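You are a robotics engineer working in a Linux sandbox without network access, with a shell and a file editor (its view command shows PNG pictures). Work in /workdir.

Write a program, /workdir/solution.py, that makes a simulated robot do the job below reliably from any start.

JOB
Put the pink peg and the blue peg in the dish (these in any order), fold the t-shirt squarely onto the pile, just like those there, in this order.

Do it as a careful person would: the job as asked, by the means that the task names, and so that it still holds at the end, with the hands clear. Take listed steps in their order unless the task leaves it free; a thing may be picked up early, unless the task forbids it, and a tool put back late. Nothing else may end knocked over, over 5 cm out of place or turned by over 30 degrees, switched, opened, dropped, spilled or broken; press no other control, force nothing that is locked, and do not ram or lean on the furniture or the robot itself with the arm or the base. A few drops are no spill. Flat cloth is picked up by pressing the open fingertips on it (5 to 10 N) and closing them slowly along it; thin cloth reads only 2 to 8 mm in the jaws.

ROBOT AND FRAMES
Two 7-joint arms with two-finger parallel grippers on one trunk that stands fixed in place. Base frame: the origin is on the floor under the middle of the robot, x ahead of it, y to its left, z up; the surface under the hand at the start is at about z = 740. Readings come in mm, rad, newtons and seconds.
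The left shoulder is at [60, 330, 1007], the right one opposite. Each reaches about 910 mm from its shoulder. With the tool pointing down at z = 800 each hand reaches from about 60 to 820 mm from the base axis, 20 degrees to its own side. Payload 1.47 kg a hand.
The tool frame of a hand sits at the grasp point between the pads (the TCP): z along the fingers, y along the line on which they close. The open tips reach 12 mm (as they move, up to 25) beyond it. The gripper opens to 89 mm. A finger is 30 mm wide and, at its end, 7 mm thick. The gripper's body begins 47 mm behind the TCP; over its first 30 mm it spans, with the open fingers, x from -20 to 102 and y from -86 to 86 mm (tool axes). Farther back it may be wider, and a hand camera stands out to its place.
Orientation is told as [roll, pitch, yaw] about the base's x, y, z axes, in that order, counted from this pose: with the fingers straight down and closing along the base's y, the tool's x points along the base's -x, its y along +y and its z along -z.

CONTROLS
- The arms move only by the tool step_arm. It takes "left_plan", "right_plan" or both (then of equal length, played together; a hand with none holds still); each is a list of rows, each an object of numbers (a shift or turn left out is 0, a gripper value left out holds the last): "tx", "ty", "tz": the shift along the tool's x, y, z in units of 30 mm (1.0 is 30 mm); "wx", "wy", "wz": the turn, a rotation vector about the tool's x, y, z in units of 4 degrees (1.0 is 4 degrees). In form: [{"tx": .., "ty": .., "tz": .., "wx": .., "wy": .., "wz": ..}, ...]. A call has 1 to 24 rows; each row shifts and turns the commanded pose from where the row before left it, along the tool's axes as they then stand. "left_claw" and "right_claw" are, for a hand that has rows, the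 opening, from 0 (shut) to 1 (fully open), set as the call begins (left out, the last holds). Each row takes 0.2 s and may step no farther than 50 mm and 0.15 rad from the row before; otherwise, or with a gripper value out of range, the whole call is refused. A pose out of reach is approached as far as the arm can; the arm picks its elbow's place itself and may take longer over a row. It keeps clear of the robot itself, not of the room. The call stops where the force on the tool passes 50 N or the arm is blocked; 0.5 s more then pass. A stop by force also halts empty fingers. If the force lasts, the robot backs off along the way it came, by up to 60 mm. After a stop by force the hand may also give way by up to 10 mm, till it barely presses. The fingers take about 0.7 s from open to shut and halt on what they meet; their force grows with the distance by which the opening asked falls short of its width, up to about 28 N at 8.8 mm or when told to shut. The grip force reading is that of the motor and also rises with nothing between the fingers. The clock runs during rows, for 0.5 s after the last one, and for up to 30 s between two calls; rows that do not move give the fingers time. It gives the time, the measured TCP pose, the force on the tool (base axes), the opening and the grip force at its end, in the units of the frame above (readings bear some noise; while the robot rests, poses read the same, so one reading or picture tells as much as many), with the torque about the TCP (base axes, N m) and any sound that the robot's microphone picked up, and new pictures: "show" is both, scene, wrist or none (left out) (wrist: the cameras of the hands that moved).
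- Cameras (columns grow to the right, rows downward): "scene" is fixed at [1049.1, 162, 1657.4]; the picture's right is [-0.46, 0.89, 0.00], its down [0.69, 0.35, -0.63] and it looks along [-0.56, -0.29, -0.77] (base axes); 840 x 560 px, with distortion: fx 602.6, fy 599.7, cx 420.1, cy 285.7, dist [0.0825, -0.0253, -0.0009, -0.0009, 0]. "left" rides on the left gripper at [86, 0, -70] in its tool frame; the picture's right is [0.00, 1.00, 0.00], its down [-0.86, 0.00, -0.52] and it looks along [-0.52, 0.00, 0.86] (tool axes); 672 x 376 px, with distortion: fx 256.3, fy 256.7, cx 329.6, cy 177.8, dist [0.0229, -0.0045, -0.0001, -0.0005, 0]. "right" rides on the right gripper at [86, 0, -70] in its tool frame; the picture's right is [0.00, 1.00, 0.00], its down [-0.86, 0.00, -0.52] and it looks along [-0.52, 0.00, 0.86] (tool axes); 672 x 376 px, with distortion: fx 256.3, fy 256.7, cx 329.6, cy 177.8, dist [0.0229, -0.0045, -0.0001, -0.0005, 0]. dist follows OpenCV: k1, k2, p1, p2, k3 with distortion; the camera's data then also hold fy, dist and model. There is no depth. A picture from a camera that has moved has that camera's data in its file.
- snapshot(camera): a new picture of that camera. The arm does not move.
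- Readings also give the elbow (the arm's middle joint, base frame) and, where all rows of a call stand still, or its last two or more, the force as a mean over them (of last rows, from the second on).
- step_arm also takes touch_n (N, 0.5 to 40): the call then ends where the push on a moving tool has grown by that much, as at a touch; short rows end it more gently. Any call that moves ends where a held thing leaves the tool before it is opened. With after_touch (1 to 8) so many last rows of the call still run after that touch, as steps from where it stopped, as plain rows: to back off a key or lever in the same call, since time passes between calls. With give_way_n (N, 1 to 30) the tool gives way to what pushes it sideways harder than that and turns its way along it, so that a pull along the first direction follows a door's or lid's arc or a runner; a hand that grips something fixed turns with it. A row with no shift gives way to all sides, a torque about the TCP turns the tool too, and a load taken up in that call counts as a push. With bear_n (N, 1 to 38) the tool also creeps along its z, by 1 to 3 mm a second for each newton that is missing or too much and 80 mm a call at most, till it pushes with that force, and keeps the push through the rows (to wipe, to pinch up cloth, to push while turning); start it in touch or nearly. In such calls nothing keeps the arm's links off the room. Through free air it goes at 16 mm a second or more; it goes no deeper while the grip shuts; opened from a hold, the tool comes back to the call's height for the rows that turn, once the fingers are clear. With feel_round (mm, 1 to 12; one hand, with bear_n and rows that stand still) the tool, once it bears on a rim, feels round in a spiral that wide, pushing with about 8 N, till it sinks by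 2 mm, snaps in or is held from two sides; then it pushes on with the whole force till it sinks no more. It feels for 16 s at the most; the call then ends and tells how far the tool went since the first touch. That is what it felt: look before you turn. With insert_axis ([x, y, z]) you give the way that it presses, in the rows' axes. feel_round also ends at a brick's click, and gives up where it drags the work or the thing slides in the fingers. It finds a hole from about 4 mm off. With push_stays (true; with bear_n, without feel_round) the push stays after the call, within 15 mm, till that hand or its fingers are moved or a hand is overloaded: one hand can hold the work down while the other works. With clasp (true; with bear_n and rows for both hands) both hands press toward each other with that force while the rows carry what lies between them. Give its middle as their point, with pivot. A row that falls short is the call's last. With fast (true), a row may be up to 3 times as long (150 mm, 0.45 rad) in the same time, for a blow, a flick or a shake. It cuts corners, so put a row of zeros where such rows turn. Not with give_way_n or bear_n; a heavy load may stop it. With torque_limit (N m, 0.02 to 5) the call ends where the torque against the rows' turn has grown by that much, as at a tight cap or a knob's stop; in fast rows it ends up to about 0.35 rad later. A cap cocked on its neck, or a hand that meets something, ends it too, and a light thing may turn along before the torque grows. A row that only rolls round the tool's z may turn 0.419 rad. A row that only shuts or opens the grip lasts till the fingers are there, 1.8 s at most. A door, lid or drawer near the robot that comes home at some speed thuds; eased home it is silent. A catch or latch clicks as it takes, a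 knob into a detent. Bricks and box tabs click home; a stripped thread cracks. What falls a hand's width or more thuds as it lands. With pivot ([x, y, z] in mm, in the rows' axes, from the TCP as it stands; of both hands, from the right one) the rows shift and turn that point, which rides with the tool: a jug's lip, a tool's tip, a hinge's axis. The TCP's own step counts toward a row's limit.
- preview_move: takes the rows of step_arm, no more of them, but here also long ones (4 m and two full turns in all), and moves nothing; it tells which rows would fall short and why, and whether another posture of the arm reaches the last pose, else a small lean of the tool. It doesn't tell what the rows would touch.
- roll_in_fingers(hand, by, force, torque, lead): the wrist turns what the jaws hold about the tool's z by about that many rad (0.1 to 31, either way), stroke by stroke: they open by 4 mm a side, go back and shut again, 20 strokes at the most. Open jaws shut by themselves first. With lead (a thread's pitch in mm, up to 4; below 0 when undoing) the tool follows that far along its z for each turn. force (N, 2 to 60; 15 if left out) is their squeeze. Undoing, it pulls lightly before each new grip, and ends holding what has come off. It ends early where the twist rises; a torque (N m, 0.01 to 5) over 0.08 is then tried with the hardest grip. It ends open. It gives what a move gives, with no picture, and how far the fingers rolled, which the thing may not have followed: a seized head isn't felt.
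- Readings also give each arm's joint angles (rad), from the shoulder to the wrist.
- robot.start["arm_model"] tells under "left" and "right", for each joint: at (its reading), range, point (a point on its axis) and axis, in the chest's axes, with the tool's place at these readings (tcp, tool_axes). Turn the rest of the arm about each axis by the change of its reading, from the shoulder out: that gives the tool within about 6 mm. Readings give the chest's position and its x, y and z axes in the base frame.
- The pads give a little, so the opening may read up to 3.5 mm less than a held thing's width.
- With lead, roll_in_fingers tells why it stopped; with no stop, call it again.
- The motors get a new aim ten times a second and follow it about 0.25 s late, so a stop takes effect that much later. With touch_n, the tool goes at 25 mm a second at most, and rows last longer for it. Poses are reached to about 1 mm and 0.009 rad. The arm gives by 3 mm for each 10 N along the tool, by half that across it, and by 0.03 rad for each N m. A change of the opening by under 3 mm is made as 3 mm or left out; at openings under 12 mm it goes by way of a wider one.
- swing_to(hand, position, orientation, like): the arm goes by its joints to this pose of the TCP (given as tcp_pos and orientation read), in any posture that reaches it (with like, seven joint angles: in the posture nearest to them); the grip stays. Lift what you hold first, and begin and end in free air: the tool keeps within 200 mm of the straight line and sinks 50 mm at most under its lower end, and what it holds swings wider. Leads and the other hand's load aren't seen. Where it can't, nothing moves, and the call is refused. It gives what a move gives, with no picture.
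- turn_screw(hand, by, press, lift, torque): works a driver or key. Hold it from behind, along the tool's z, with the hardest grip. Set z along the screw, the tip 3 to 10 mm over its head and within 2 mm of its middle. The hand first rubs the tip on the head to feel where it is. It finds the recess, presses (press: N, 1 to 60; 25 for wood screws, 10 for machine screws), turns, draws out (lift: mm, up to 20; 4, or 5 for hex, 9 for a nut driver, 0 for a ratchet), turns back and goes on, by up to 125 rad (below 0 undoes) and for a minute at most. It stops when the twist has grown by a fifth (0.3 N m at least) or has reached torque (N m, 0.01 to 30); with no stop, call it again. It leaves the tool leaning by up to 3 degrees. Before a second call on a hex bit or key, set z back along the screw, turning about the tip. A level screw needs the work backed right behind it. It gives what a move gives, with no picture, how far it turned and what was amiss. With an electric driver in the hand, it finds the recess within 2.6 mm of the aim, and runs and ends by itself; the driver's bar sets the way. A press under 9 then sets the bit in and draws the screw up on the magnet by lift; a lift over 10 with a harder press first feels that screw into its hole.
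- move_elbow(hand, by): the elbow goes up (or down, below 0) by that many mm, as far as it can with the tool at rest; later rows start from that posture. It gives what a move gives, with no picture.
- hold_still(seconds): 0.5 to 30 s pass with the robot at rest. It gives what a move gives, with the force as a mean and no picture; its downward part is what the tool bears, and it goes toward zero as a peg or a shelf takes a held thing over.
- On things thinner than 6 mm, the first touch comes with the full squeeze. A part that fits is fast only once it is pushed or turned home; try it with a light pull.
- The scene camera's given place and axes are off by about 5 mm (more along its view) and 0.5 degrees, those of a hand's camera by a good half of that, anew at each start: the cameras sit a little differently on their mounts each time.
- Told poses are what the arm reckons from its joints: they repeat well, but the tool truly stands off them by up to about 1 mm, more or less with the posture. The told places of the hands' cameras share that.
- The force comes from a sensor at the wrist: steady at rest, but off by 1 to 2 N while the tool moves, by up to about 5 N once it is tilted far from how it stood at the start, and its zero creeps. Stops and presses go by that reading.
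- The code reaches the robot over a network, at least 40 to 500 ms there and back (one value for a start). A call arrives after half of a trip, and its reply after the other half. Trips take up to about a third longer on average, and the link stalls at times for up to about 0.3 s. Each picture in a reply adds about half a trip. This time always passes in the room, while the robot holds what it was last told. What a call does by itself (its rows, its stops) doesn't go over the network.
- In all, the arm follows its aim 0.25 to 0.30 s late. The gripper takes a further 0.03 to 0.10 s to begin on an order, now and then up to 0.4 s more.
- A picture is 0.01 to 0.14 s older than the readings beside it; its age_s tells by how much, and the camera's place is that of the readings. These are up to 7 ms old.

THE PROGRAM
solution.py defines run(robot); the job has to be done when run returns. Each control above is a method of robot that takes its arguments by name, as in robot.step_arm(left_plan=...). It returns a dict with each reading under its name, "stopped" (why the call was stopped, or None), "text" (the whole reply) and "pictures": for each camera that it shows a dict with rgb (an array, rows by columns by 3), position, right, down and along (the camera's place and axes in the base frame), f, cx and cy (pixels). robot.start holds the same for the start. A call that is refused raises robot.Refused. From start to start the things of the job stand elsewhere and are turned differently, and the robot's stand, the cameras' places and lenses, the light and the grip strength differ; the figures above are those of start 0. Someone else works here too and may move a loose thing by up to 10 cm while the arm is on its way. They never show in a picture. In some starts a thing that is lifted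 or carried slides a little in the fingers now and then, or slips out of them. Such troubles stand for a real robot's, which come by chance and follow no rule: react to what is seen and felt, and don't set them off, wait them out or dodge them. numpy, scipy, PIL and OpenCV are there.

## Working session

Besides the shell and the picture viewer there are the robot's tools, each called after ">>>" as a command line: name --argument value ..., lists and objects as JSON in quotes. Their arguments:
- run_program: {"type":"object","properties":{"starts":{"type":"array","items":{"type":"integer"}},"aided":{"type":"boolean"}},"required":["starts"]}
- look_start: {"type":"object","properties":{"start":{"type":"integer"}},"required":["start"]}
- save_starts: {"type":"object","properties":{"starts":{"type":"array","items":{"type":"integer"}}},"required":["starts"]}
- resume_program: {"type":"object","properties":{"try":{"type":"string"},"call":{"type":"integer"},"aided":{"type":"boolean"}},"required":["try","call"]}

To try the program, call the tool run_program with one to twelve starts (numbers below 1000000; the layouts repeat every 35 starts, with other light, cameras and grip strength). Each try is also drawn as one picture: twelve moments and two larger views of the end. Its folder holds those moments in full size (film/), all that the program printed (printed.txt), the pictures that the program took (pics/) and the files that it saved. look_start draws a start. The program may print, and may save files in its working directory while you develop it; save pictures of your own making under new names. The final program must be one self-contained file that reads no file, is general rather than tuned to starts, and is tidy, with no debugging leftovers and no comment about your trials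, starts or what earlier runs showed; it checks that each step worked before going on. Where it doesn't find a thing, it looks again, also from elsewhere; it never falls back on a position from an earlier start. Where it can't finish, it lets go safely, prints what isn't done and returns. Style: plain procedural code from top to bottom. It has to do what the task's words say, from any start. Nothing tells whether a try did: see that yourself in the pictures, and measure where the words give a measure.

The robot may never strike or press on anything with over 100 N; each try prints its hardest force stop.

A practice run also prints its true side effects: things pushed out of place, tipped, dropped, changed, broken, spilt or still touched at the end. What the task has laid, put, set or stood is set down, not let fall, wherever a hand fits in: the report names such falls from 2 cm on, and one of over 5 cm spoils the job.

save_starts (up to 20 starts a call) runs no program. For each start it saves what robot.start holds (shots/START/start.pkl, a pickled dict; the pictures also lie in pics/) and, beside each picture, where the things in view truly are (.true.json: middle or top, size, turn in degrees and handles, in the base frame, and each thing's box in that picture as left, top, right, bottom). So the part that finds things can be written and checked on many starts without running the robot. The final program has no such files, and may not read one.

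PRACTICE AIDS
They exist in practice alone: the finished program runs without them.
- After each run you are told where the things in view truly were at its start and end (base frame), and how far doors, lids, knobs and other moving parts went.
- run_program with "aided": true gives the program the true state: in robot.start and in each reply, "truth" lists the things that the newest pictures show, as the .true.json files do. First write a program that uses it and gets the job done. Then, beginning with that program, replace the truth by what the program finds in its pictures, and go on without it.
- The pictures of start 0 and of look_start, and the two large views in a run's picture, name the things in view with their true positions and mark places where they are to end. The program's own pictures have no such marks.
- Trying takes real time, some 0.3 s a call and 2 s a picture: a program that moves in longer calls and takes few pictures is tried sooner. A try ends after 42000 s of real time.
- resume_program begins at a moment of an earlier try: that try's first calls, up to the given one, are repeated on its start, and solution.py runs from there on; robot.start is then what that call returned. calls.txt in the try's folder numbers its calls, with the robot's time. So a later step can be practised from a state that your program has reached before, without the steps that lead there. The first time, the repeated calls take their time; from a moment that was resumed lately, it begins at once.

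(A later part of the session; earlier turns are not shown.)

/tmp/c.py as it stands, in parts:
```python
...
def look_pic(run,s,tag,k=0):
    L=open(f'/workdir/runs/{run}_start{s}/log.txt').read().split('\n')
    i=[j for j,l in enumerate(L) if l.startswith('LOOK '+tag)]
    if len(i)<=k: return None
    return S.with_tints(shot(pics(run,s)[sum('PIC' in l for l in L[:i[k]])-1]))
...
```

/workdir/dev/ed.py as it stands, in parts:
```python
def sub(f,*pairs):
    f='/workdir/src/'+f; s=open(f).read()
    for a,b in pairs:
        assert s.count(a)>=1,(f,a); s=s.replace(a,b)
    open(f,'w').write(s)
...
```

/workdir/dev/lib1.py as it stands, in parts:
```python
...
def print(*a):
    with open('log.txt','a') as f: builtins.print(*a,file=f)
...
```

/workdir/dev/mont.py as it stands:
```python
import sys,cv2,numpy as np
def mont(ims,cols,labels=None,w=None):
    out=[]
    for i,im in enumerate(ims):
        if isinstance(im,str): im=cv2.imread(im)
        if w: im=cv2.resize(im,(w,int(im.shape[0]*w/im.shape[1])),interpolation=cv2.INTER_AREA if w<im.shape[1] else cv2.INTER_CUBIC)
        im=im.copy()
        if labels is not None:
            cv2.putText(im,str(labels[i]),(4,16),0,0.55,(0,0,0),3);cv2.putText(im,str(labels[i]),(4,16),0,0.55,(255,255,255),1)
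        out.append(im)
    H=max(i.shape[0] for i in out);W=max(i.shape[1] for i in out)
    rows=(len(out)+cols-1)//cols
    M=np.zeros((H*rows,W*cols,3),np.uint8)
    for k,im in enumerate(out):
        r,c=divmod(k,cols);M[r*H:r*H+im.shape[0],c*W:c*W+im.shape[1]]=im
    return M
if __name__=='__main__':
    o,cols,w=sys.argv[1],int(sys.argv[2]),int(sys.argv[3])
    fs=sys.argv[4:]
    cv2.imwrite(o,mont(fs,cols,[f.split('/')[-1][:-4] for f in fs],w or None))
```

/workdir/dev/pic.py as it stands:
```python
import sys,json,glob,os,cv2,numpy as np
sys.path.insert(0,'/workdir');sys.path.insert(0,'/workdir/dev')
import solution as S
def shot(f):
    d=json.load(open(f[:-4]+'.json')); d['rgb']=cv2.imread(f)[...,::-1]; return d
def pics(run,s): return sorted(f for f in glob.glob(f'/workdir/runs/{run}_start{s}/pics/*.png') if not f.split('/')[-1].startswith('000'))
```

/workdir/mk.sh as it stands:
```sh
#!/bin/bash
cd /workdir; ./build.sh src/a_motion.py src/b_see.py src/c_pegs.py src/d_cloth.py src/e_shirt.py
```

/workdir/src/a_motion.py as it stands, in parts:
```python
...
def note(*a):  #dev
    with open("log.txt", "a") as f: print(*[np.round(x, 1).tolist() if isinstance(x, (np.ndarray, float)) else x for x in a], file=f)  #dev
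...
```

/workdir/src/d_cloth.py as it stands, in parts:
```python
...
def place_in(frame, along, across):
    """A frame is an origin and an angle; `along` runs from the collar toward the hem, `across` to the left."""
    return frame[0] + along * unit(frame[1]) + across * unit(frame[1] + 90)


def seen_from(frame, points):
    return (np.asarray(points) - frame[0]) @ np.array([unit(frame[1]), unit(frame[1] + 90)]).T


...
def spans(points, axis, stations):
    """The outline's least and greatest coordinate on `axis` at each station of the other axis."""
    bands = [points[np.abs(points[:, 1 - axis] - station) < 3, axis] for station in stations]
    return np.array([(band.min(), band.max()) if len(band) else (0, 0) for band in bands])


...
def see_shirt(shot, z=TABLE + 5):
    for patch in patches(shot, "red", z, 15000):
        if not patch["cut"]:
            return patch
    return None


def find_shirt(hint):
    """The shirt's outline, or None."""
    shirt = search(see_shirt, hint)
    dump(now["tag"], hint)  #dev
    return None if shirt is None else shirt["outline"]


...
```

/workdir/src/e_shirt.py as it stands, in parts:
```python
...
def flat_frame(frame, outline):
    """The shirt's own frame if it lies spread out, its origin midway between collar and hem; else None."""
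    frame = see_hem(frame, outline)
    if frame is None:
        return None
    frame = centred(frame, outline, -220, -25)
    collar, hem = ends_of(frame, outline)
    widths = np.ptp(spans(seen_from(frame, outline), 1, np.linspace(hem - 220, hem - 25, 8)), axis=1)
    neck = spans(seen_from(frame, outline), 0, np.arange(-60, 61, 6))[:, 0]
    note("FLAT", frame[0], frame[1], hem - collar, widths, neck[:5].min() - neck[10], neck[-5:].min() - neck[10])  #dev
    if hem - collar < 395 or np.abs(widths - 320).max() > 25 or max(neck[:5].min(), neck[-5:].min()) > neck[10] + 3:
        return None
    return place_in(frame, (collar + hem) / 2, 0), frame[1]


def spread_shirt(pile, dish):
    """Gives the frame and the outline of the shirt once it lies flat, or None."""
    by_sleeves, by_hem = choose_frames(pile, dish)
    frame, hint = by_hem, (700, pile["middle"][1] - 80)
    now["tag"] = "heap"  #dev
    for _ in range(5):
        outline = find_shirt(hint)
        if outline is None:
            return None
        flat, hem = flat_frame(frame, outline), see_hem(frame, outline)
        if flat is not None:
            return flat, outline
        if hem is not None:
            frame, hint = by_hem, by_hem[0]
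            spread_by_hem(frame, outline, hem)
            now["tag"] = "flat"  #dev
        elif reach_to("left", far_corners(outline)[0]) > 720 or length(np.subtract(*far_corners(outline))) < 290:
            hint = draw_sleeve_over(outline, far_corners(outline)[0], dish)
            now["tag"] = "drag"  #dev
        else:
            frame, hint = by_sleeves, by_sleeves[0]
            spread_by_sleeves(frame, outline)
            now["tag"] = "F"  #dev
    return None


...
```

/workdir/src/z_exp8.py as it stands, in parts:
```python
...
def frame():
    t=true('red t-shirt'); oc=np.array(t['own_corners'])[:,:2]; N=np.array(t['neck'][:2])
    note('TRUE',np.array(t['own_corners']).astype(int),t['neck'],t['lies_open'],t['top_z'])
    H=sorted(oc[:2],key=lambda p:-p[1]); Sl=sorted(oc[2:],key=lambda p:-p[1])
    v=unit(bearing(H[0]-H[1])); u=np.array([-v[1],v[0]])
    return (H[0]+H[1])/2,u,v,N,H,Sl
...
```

```bash
cd /workdir && cat src/c_pegs.py && cat /tmp/t.py && cat /tmp/c.py && ls runs | sed 's/_start.*//' | sort | uniq -c
```

```text
# ---------------------------------------------------------------- the pegs

PEG_OPENING = 35.0


def hover_over(hand, thing, see, height, opening):
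    """Follows a thing till the hand stands over it, headed along it, and the camera confirms its place."""
    for _ in range(4):
        heading = jaw_heading(hand, thing["middle"], thing["axis"] + 90)
        pose = tips_at(hand, thing["middle"], TABLE + height, heading, opening, level=True)
        if holds_peg(hand) or length(pose_of(hand) - pose) < 60:
            move({hand: pose})
        else:
            swing(hand, pose)
        seen = see(picture(hand))
        if seen is None:
            return None
        steady = length(seen["middle"] - thing["middle"]) < 15 and abs(wrap(2 * (seen["axis"] - thing["axis"]))) < 24
        thing = seen
        if steady:
            return thing
    return None


def holds_peg(hand):
    return 9 < opening_of(hand) < 24


def pick_peg(hand, peg, colour):
    park(OTHER[hand])
    set_jaws([hand], PEG_OPENING)
    peg = hover_over(hand, peg, lambda shot: see_peg(shot, colour), 120, PEG_OPENING)
    if peg is None:
        return False
    note("PEG", colour, peg["middle"], peg["axis"], peg["long"], peg["short"], true(colour + " peg").get("centre"), true(colour + " peg").get("yaw"))  #dev
    heading = jaw_heading(hand, peg["middle"], peg["axis"] + 90, near=pose_of(hand)[3])
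    grasp = tips_at(hand, peg["middle"], TABLE, heading, PEG_OPENING, level=True)
    move({hand: [raised(grasp, 60), raised(grasp, 30)]})
    feel_down(hand, raised(grasp, -4))
    height = pose_of(hand)[2] - grasp[2]
    if height < 17:
        lift([hand], 2.5 if height < 10 else 0.5)
        set_jaws([hand], 0)
    lift([hand], 110)
    return holds_peg(hand)


def place_peg(hand, dish, aside):
    """Sets the held peg down in the dish, `aside` from its middle line. False if the dish isn't there."""
    dish = hover_over(hand, dish, see_dish, 170, 16)
    if dish is None:
        return False
    note("DISH", dish["middle"], dish["axis"], dish["long"], dish["short"], true("dish").get("centre"), true("dish").get("yaw"))  #dev
    if holds_peg(hand):
        across = unit(dish["axis"] + 90)
        spot = dish["middle"] + aside * across * np.sign(across @ unit(now["dish_side"]))
        heading = jaw_heading(hand, spot, dish["axis"] + 90, near=pose_of(hand)[3])
        set_down(hand, tips_at(hand, spot, TABLE, heading, 16, level=True))
    return True


def set_down(hand, floor):
    move({hand: [raised(floor, 80), raised(floor, 50)]})
    feel_down(hand, raised(floor, -4))
    set_jaws([hand], 25)
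    lift([hand], 110)


def peg_in_dish(peg, dish):
    ends = [peg["middle"] + k * 40 * unit(peg["axis"]) - dish["middle"] for k in (-1, 1)]
    return all(abs(end @ unit(dish["axis"])) < 72 and abs(end @ unit(dish["axis"] + 90)) < 42 for end in ends)


def put_peg_in_dish(colour, aside):
    """True once the peg is seen lying in the dish."""
    for attempt in range(6):
        dish = search(see_dish, now["dish"])
        if dish is None:
            return False
        now["dish"] = dish["middle"]
        now.setdefault("dish_side", dish["axis"] + 90)
        see = lambda shot: see_peg(shot, colour)
        peg = see(picture(nearer_hand(dish["middle"]))) or search(see, dish["middle"] - [150, 0])
        if peg is None:
            return False
        now["mat"].setdefault(colour, peg["middle"])
        if peg_in_dish(peg, dish):
            return True
        hand = nearer_hand((peg["middle"] + dish["middle"]) / 2)
        if attempt < 5 and pick_peg(hand, peg, colour) and not place_peg(hand, dish, aside):
            move({hand: view_pose(hand, dish["middle"], 420)})
            dish = see_dish(picture(hand))
            if dish is None or not place_peg(hand, dish, aside):
                back = tips_at(hand, peg["middle"], TABLE, jaw_heading(hand, peg["middle"], peg["axis"] + 90), 16, level=True)
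                move({hand: raised(back, 130)})
                set_down(hand, back)
    return False


import sys;sys.path.insert(0,'/workdir/dev')
from pic import *
os.chdir('/tmp')
S.note=lambda *a:None
F=(np.array([480.,0]),0.)
for s in ():
    out=[]
    for f in pics('008',s)[-9:]:
        sh=S.see_shirt(S.with_tints(shot(f)))
        if sh is None: out.append('-');continue
        h=S.see_hem(F,sh['outline']);fl=S.flat_frame(F,sh['outline'])
        out.append(f.split('/')[-1][:3]+('' if h is None else 'H')+('' if fl is None else 'F%s %.1f'%(fl[0].astype(int),fl[1])))
    print(s,out)
# fake sequence
import fake
from importlib import reload
reload(S)
P=pics('008',18); g=lambda n:[f for f in P if f.split('/')[-1].startswith(n)][0]
seq={'heap':'054','drag':'056','F':'069','flat':'091'}
os.makedirs('/tmp/fake_start18',exist_ok=True);os.chdir('/tmp/fake_start18');open('log.txt','w')
print([f.split('/')[-1] for f in P[-10:]])
class Fk(fake.Fake):
    def snapshot(s,camera):
        t=S.now.get('tag'); import inspect
        fn=[x.function for x in inspect.stack()]
        if 'find_shirt' in fn or 'fold_in' in fn:
            n={'heap':'056','drag':'069','F':'091','flat':'106','sider1':'106','sider2':'106','sider3':'119','sidel1':'119','sidel2':'119','sidel3':'132','fold':'146'}[t]
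            return {'pictures':{camera:shot(g(n))}}
        return {'pictures':{camera:s.start['pictures']['scene']}}
S.put_peg_in_dish=lambda *a:True
S.run(Fk(18))
import sys;sys.path.insert(0,'/workdir/dev')
from pic import *
S.note=lambda *a:None
def look_pic(run,s,tag,k=0):
    L=open(f'/workdir/runs/{run}_start{s}/log.txt').read().split('\n')
    i=[j for j,l in enumerate(L) if l.startswith('LOOK '+tag)]
    if len(i)<=k: return None
    return S.with_tints(shot(pics(run,s)[sum('PIC' in l for l in L[:i[k]])-1]))
if __name__=='__main__':
  for run,ss in (('012',[0,19,26,18,29,30,9,8,32,5,31,3]),('011',[0,8,14,30,32])):
    for s in ss:
        o=S.see_shirt(look_pic(run,s,'flat'))['outline']; fr=S.flat_frame((np.array([480.,0]),-10),o)
        p=S.seen_from(fr,o); hem=S.ends_of(fr,o)[1]
        print(run,s,(hem-S.spans(p,0,[-150,-100,-50,0,50,100,150])[:,0]).astype(int),[np.array(S.sleeve_of(fr,o,d)).astype(int).tolist() for d in (-1,1)])
      1 003
     12 004
     11 005
     12 006
     12 007
     12 008
      6 009
     12 010
     12 011
     12 012
```

View /workdir/start0/pics/000_scene.png

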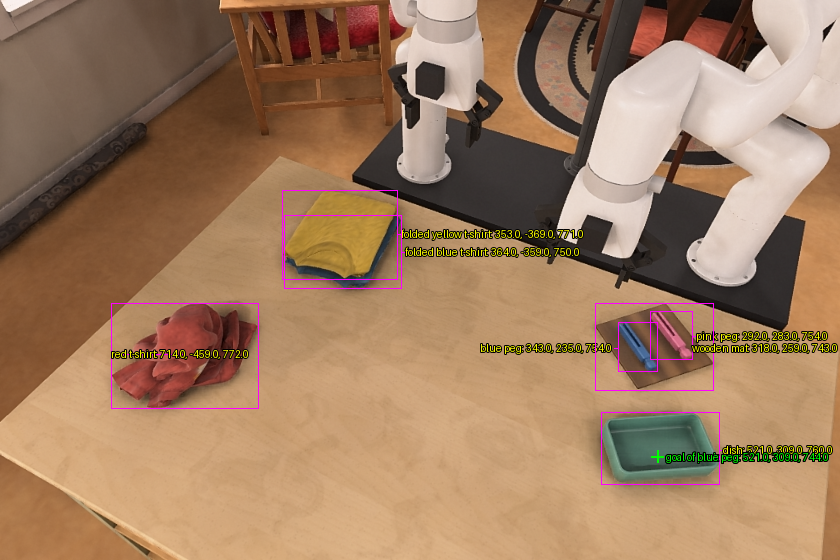

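```bash
cd /workdir && cat > /tmp/c2.py <<'E'
import sys;sys.path.insert(0,'/tmp')
from c import *
def n(*a):
    if a[0]=='FLAT': print('   ',[np.round(x,0) for x in a[3:]],end=' ')
S.note=n
for run,ss in (('012',[0,19,26,18,29,30,9,8,32,5,31,3]),('011',[0,8,14,30,32,18,9,3,26,31])):
    for s in ss:
        try: p=look_pic(run,s,'flat')
        except Exception as e: continue
        if p is None: continue
        o=S.see_shirt(p)['outline']; fr=S.flat_frame((np.array([480.,0]),-10),o)
        print(run,s,'OK' if fr else 'REJ')
E
python /tmp/c2.py; rm -f viz/a.jpg; python dev/sheet.py a 012 330 4 flat 0 19 26 18 29 30 9 8 32 5 31 3 2>&1 | tail -2; cat dev/sheet.py | head -30
```

```text
    [np.float64(406.0), array([318., 320., 318., 320., 320., 320., 318., 316.]), np.float64(-10.0), np.float64(11.0)] 012 0 REJ
    [np.float64(428.0), array([319., 317., 320., 319., 320., 319., 317., 317.]), np.float64(-13.0), np.float64(-14.0)] 012 19 OK
    [np.float64(424.0), array([318., 317., 320., 321., 321., 322., 321., 321.]), np.float64(-15.0), np.float64(-11.0)] 012 26 OK
    [np.float64(420.0), array([316., 316., 316., 316., 316., 314., 314., 314.]), np.float64(-14.0), np.float64(-6.0)] 012 18 OK
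    [np.float64(435.0), array([321., 322., 320., 320., 321., 320., 321., 321.]), np.float64(-23.0), np.float64(13.0)] 012 29 REJ
    [np.float64(405.0), array([317., 316., 315., 316., 314., 314., 312., 310.]), np.float64(-8.0), np.float64(3.0)] 012 30 OK
    [np.float64(427.0), array([323., 319., 321., 319., 317., 316., 315., 313.]), np.float64(-15.0), np.float64(-12.0)] 012 9 OK
    [np.float64(432.0), array([323., 323., 323., 323., 324., 324., 323., 321.]), np.float64(-11.0), np.float64(-9.0)] 012 8 OK
    [np.float64(421.0), array([318., 316., 313., 313., 314., 313., 314., 313.]), np.float64(-13.0), np.float64(-11.0)] 012 32 OK
    [np.float64(431.0), array([324., 322., 320., 319., 319., 318., 316., 316.]), np.float64(-14.0), np.float64(-14.0)] 012 5 OK
    [np.float64(427.0), array([323., 322., 323., 322., 322., 321., 320., 318.]), np.float64(-15.0), np.float64(1.0)] 012 31 OK
    [np.float64(424.0), array([316., 316., 316., 316., 314., 314., 314., 316.]), np.float64(-13.0), np.float64(-12.0)] 012 3 OK
    [np.float64(428.0), array([320., 318., 320., 318., 316., 316., 318., 314.]), np.float64(-13.0), np.float64(-9.0)] 011 0 OK
    [np.float64(427.0), array([322., 321., 322., 321., 322., 321., 320., 322.]), np.float64(-11.0), np.float64(-12.0)] 011 8 OK
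    [np.float64(435.0), array([318., 316., 314., 312., 310., 311., 308., 309.]), np.float64(-15.0), np.float64(-13.0)] 011 14 OK
    [np.float64(428.0), array([317., 316., 315., 314., 313., 312., 312., 317.]), np.float64(-17.0), np.float64(-14.0)] 011 30 OK
    [np.float64(421.0), array([318., 315., 315., 315., 314., 313., 313., 314.]), np.float64(-13.0), np.float64(-10.0)] 011 32 OK
    [np.float64(428.0), array([316., 316., 316., 316., 316., 316., 318., 314.]), np.float64(-13.0), np.float64(-11.0)] 011 18 OK
    [np.float64(428.0), array([317., 315., 315., 313., 313., 313., 311., 311.]), np.float64(-14.0), np.float64(-11.0)] 011 9 OK
    [np.float64(427.0), array([323., 321., 321., 321., 320., 319., 319., 318.]), np.float64(-12.0), np.float64(-13.0)] 011 26 OK
    [np.float64(433.0), array([327., 326., 325., 327., 326., 326., 326., 325.]), np.float64(-13.0), np.float64(-10.0)] 011 31 OK
import sys,glob,os;sys.path.insert(0,'/workdir/dev')
from mont import *
# sheet.py out run w cols tags starts...
out,run,w,cols,tags=sys.argv[1],sys.argv[2],int(sys.argv[3]),int(sys.argv[4]),sys.argv[5].split(',')
starts=sys.argv[6:] or sorted([d.split('start')[-1] for d in glob.glob(f'/workdir/runs/{run}_start*')],key=int)
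ims=[];lab=[]
for s in starts:
    for t in tags:
        f=sorted(glob.glob(f'/workdir/runs/{run}_start{s}/x_{t}*.png'))
        ims.append(cv2.imread(f[0]) if f else np.zeros((320,330,3),'u1'));lab.append(f'{s} {t}')
cv2.imwrite(f'/workdir/viz/{out}.jpg',mont(ims,cols,lab,w))
```

View /workdir/viz/a.jpg

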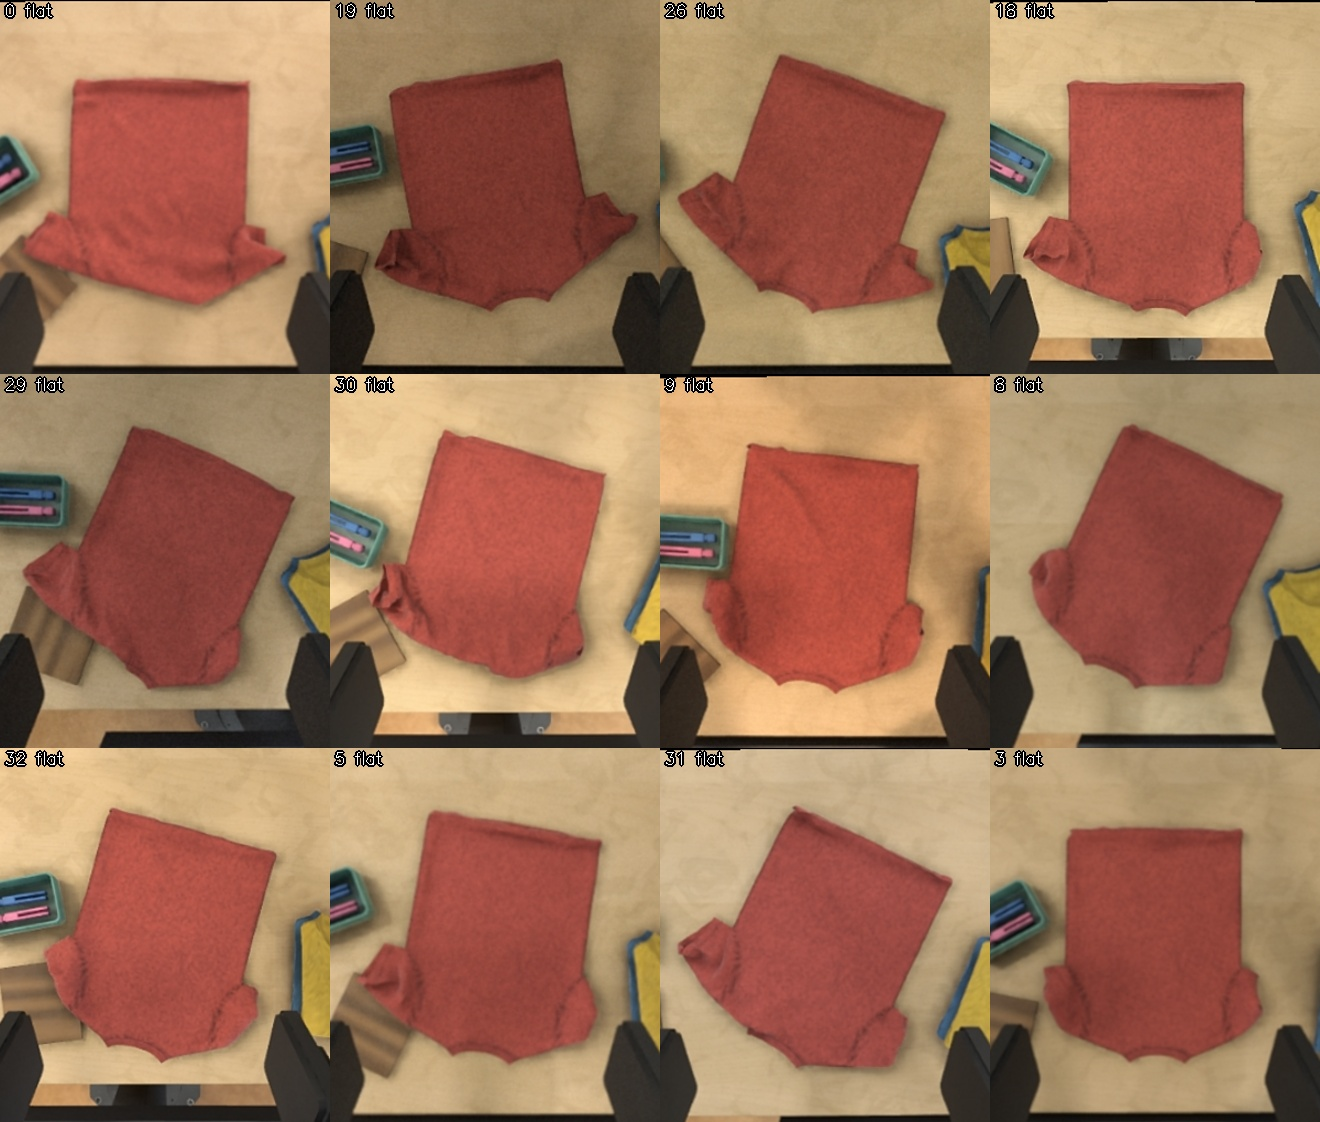

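```bash
cd /workdir && cat dev/ed.py && PYTHONPATH=dev python - <<'E'
from ed import *
sub('e_shirt.py','''    neck = spans(seen_from(frame, outline), 0, np.arange(-60, 61, 6))[:, 0]
    note("FLAT", frame[0], frame[1], hem - collar, widths, neck[:5].min() - neck[10], neck[-5:].min() - neck[10])  #dev
    if hem - collar < 395 or np.abs(widths - 320).max() > 25 or max(neck[:5].min(), neck[-5:].min()) > neck[10] + 3:
        return None
    return place_in(frame, (collar + hem) / 2, 0), frame[1]
''','''    note("FLAT", frame[0], frame[1], hem - collar, widths)  #dev
    if hem - collar < 395 or np.abs(widths - 320).max() > 25:
        return None
    return place_in(frame, (collar + hem) / 2, 0), frame[1]


def collar_is_flat(frame, outline):
    """True if both tips of the collar stand out from the outline."""
    neck = spans(seen_from(frame, outline), 0, np.arange(-60, 61, 6))[:, 0]
    note("NECK", neck[:5].min() - neck[10], neck[-5:].min() - neck[10])  #dev
    return max(neck[:5].min(), neck[-5:].min()) < neck[10] - 4
''')
sub('e_shirt.py','''    for _ in range(5):
        outline = find_shirt(hint)''','''    for attempt in range(7):
        outline = find_shirt(hint)''')
sub('e_shirt.py','''        if flat is not None:
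            return flat, outline''','''        if flat is not None and (collar_is_flat(flat, outline) or attempt >= 4):
            return flat, outline''')
E
./mk.sh; python /tmp/t.py 2>&1 | tail -5; grep -v '^#' /tmp/fake_start18/log.txt | cut -c1-220 | tail -40
```

```text
def sub(f,*pairs):
    f='/workdir/src/'+f; s=open(f).read()
    for a,b in pairs:
        assert s.count(a)>=1,(f,a); s=s.replace(a,b)
    open(f,'w').write(s)
def between(f,a,b,new):
    f='/workdir/src/'+f; s=open(f).read(); i=s.index(a); j=s.index(b,i+1) if b else len(s)
    open(f,'w').write(s[:i]+new+s[j:])
built
['056_right.png', '069_right.png', '091_right.png', '106_right.png', '119_right.png', '132_right.png', '133_right.png', '146_right.png', '148_right.png', '163_right.png']
Not done: the t-shirt is not folded onto the pile.
FRAME 3.4 [450.0, -30.0] -5
FRAME 18.9 [490.0, -20.0] -5
LOOK heap 1 [[646, -408, 741], [718, -398, 741], [777, -499, 741], [668, -326, 741]] [809, -422, 745] 0.2 851.0
HEM [791.0, -429.0] -7.5 167.5 86.5 [172.9, 188.1, 171.9]
HEM [791.0, -383.0] 28.2 156.6 102.7 [195.1, 224.6, 209.4]
HEM [801.0, -458.0] -21.3 115.9 82.1 [144.9, 180.5, 177.9]
HEM [791.0, -429.0] -7.5 167.5 86.5 [172.9, 188.1, 171.9]
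HEM [791.0, -383.0] 28.2 156.6 102.7 [195.1, 224.6, 209.4]
HEM [801.0, -458.0] -21.3 115.9 82.1 [144.9, 180.5, 177.9]
LOOK drag 2 [[646, -408, 741], [718, -398, 741], [777, -499, 741], [668, -326, 741]] [809, -422, 745] 0.2 851.0
HEM [766.0, -237.0] 12.1 210.6 17.0 [257.7, 287.2, 302.4]
HEM [684.0, -177.0] 33.4 385.5 49.1 [353.9, 282.9, 219.1]
HEM [764.0, -238.0] 10.9 211.8 21.1 [257.3, 284.0, 305.6]
HEM [766.0, -237.0] 12.1 210.6 17.0 [257.7, 287.2, 302.4]
HEM [684.0, -177.0] 33.4 385.5 49.1 [353.9, 282.9, 219.1]
HEM [764.0, -238.0] 10.9 211.8 21.1 [257.3, 284.0, 305.6]
SLEEVES [572.0, -16.0] [788.0, -340.0]
HALF 271
LOOK F 3 [[646, -408, 741], [718, -398, 741], [777, -499, 741], [668, -326, 741]] [809, -422, 745] 0.2 851.0
HEM [629.0, 5.0] 0.4 306.0 9.2 [308.0, 302.0, 310.0]
FLAT [629.0, 6.0] 0.0 288.0 [372.0, 316.0, 314.0, 314.0, 312.0, 304.0, 306.0, 308.0] -26.0 -24.0
HEM [629.0, 5.0] 0.4 306.0 9.2 [308.0, 302.0, 310.0]
LOOK flat 4 [[646, -408, 741], [718, -398, 741], [777, -499, 741], [668, -326, 741]] [809, -422, 745] 0.2 851.0
HEM [678.0, -20.0] 0.0 312.0 4.0 [310.0, 310.0, 312.0]
FLAT [678.0, -21.4] -1.0 417.1 [316.1, 316.1, 316.1, 316.1, 316.1, 312.1, 310.1, 310.1] -11.0 15.3
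HEM [678.0, -20.0] 0.0 312.0 4.0 [310.0, 310.0, 312.0]
LOOK flat 5 [[646, -408, 741], [718, -398, 741], [777, -499, 741], [668, -326, 741]] [809, -422, 745] 0.2 851.0
HEM [678.0, -20.0] 0.0 312.0 4.0 [310.0, 310.0, 312.0]
FLAT [678.0, -21.4] -1.0 417.1 [316.1, 316.1, 316.1, 316.1, 316.1, 312.1, 310.1, 310.1] -11.0 15.3
HEM [678.0, -20.0] 0.0 312.0 4.0 [310.0, 310.0, 312.0]Traceback (most recent call last):
  File "<stdin>", line 2, in <module>
  File "/workdir/dev/ed.py", line 3, in sub
    for a,b in pairs:
        ^^^
ValueError: too many values to unpack (expected 2)
```

```bash
cd /workdir && PYTHONPATH=dev python - <<'E'
from ed import *
sub('e_shirt.py',('''    neck = spans(seen_from(frame, outline), 0, np.arange(-60, 61, 6))[:, 0]
    note("FLAT", frame[0], frame[1], hem - collar, widths, neck[:5].min() - neck[10], neck[-5:].min() - neck[10])  #dev
    if hem - collar < 395 or np.abs(widths - 320).max() > 25 or max(neck[:5].min(), neck[-5:].min()) > neck[10] + 3:
        return None
    return place_in(frame, (collar + hem) / 2, 0), frame[1]
''','''    note("FLAT", frame[0], frame[1], hem - collar, widths)  #dev
    if hem - collar < 395 or np.abs(widths - 320).max() > 25:
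        return None
    return place_in(frame, (collar + hem) / 2, 0), frame[1]


def collar_is_flat(frame, outline):
    """True if both tips of the collar stand out from the outline."""
    neck = spans(seen_from(frame, outline), 0, np.arange(-60, 61, 6))[:, 0]
    note("NECK", neck[:5].min() - neck[10], neck[-5:].min() - neck[10])  #dev
    return max(neck[:5].min(), neck[-5:].min()) < neck[10] - 4
'''),
('''    for _ in range(5):
        outline = find_shirt(hint)''','''    for attempt in range(7):
        outline = find_shirt(hint)'''),
('''        if flat is not None:
            return flat, outline''','''        if flat is not None and (collar_is_flat(flat, outline) or attempt >= 4):
            return flat, outline'''))
E
./mk.sh; python /tmp/t.py 2>&1 | tail -5; grep -v '^#' /tmp/fake_start18/log.txt | grep -v '^HEM' | cut -c1-220 | tail -28; grep -c . /tmp/fake_start18/log.txt
```

```text
built
['056_right.png', '069_right.png', '091_right.png', '106_right.png', '119_right.png', '132_right.png', '133_right.png', '146_right.png', '148_right.png', '163_right.png']
LOOK drag 2 [[646, -408, 741], [718, -398, 741], [777, -499, 741], [668, -326, 741]] [809, -422, 745] 0.2 851.0
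SLEEVES [572.0, -16.0] [788.0, -340.0]
HALF 271
LOOK F 3 [[646, -408, 741], [718, -398, 741], [777, -499, 741], [668, -326, 741]] [809, -422, 745] 0.2 851.0
FLAT [629.0, 6.0] 0.0 288.0 [372.0, 316.0, 314.0, 314.0, 312.0, 304.0, 306.0, 308.0]
LOOK flat 4 [[646, -408, 741], [718, -398, 741], [777, -499, 741], [668, -326, 741]] [809, -422, 745] 0.2 851.0
FLAT [678.0, -21.4] -1.0 417.1 [316.1, 316.1, 316.1, 316.1, 316.1, 312.1, 310.1, 310.1]
NECK -11.0 15.3
LOOK flat 5 [[646, -408, 741], [718, -398, 741], [777, -499, 741], [668, -326, 741]] [809, -422, 745] 0.2 851.0
FLAT [678.0, -21.4] -1.0 417.1 [316.1, 316.1, 316.1, 316.1, 316.1, 312.1, 310.1, 310.1]
NECK -11.0 15.3
LOOK held 6 [[646, -408, 741], [718, -398, 741], [777, -499, 741], [668, -326, 741]] [809, -422, 745] 0.2 851.0
HELD -1 [125, 202, 207, 158]
LOOK sider2 7 [[646, -408, 741], [718, -398, 741], [777, -499, 741], [668, -326, 741]] [809, -422, 745] 0.2 851.0
SIDE -1 sleeve True [-60.5, 199.0] [469.5, -17.7] -1.0 [92, 193, 196, 157, 158, 155, 154] [125, 204, 207, 158, 157, 156, 155] 851.0
LOOK sider3 8 [[646, -408, 741], [718, -398, 741], [777, -499, 741], [668, -326, 741]] [809, -422, 745] 0.2 851.0
SIDE -1 hem True [126.5, 144.1] [469.3, -29.5] -2.2 [52, 199, 211, 157, 158, 156, 154] [85, 83, 76, 74, 72, 66, 55] 851.0
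LOOK held 9 [[646, -408, 741], [718, -398, 741], [777, -499, 741], [668, -326, 741]] [809, -422, 745] 0.2 851.0
HELD 1 [50, 197, 209, 157]
LOOK sidel2 10 [[646, -408, 741], [718, -398, 741], [777, -499, 741], [668, -326, 741]] [809, -422, 745] 0.2 851.0
SIDE 1 sleeve True [-88.5, 216.7] [469.3, -29.5] -2.2 [52, 199, 211, 157, 158, 156, 154] [85, 83, 76, 74, 72, 66, 55] 851.0
LOOK sidel3 11 [[646, -408, 741], [718, -398, 741], [777, -499, 741], [668, -326, 741]] [809, -422, 745] 0.2 851.0
SIDE 1 hem True [190.5, 144.3] [469.6, -23.6] -2.2 [50, 101, 103, 105, 108, 110, 112] [87, 83, 76, 74, 70, 66, 57] 851.0
STRIP [470.2, -8.0] 0.9 -199.6 224.0 87.1 -79.1 [226.9, 225.0]
LOOK fold 12 [[646, -408, 741], [718, -398, 741], [777, -499, 741], [668, -326, 741]] [809, -422, 745] 0.2 851.0
PACKET [470.4, -1.8] 5.0 214.2 [187.0, 186.9, 185.0, 185.0, 187.0] 0 PILE [412.5, -388.2] 15.3 [402.0, -398.0, 771.0] -76.0
LOOK pile 13 [[646, -408, 741], [718, -398, 741], [777, -499, 741], [668, -326, 741]] [809, -422, 745] 0.2 851.0
END [227.4, -173.8] [407.2, 58.4] [0, 0, 0, 0, 0, 0, 0, 0] [0, 0, 0, 0, 0, 0, 0, 0] 851.0 [402.0, -398.0, 771.0] -76.0
209
```

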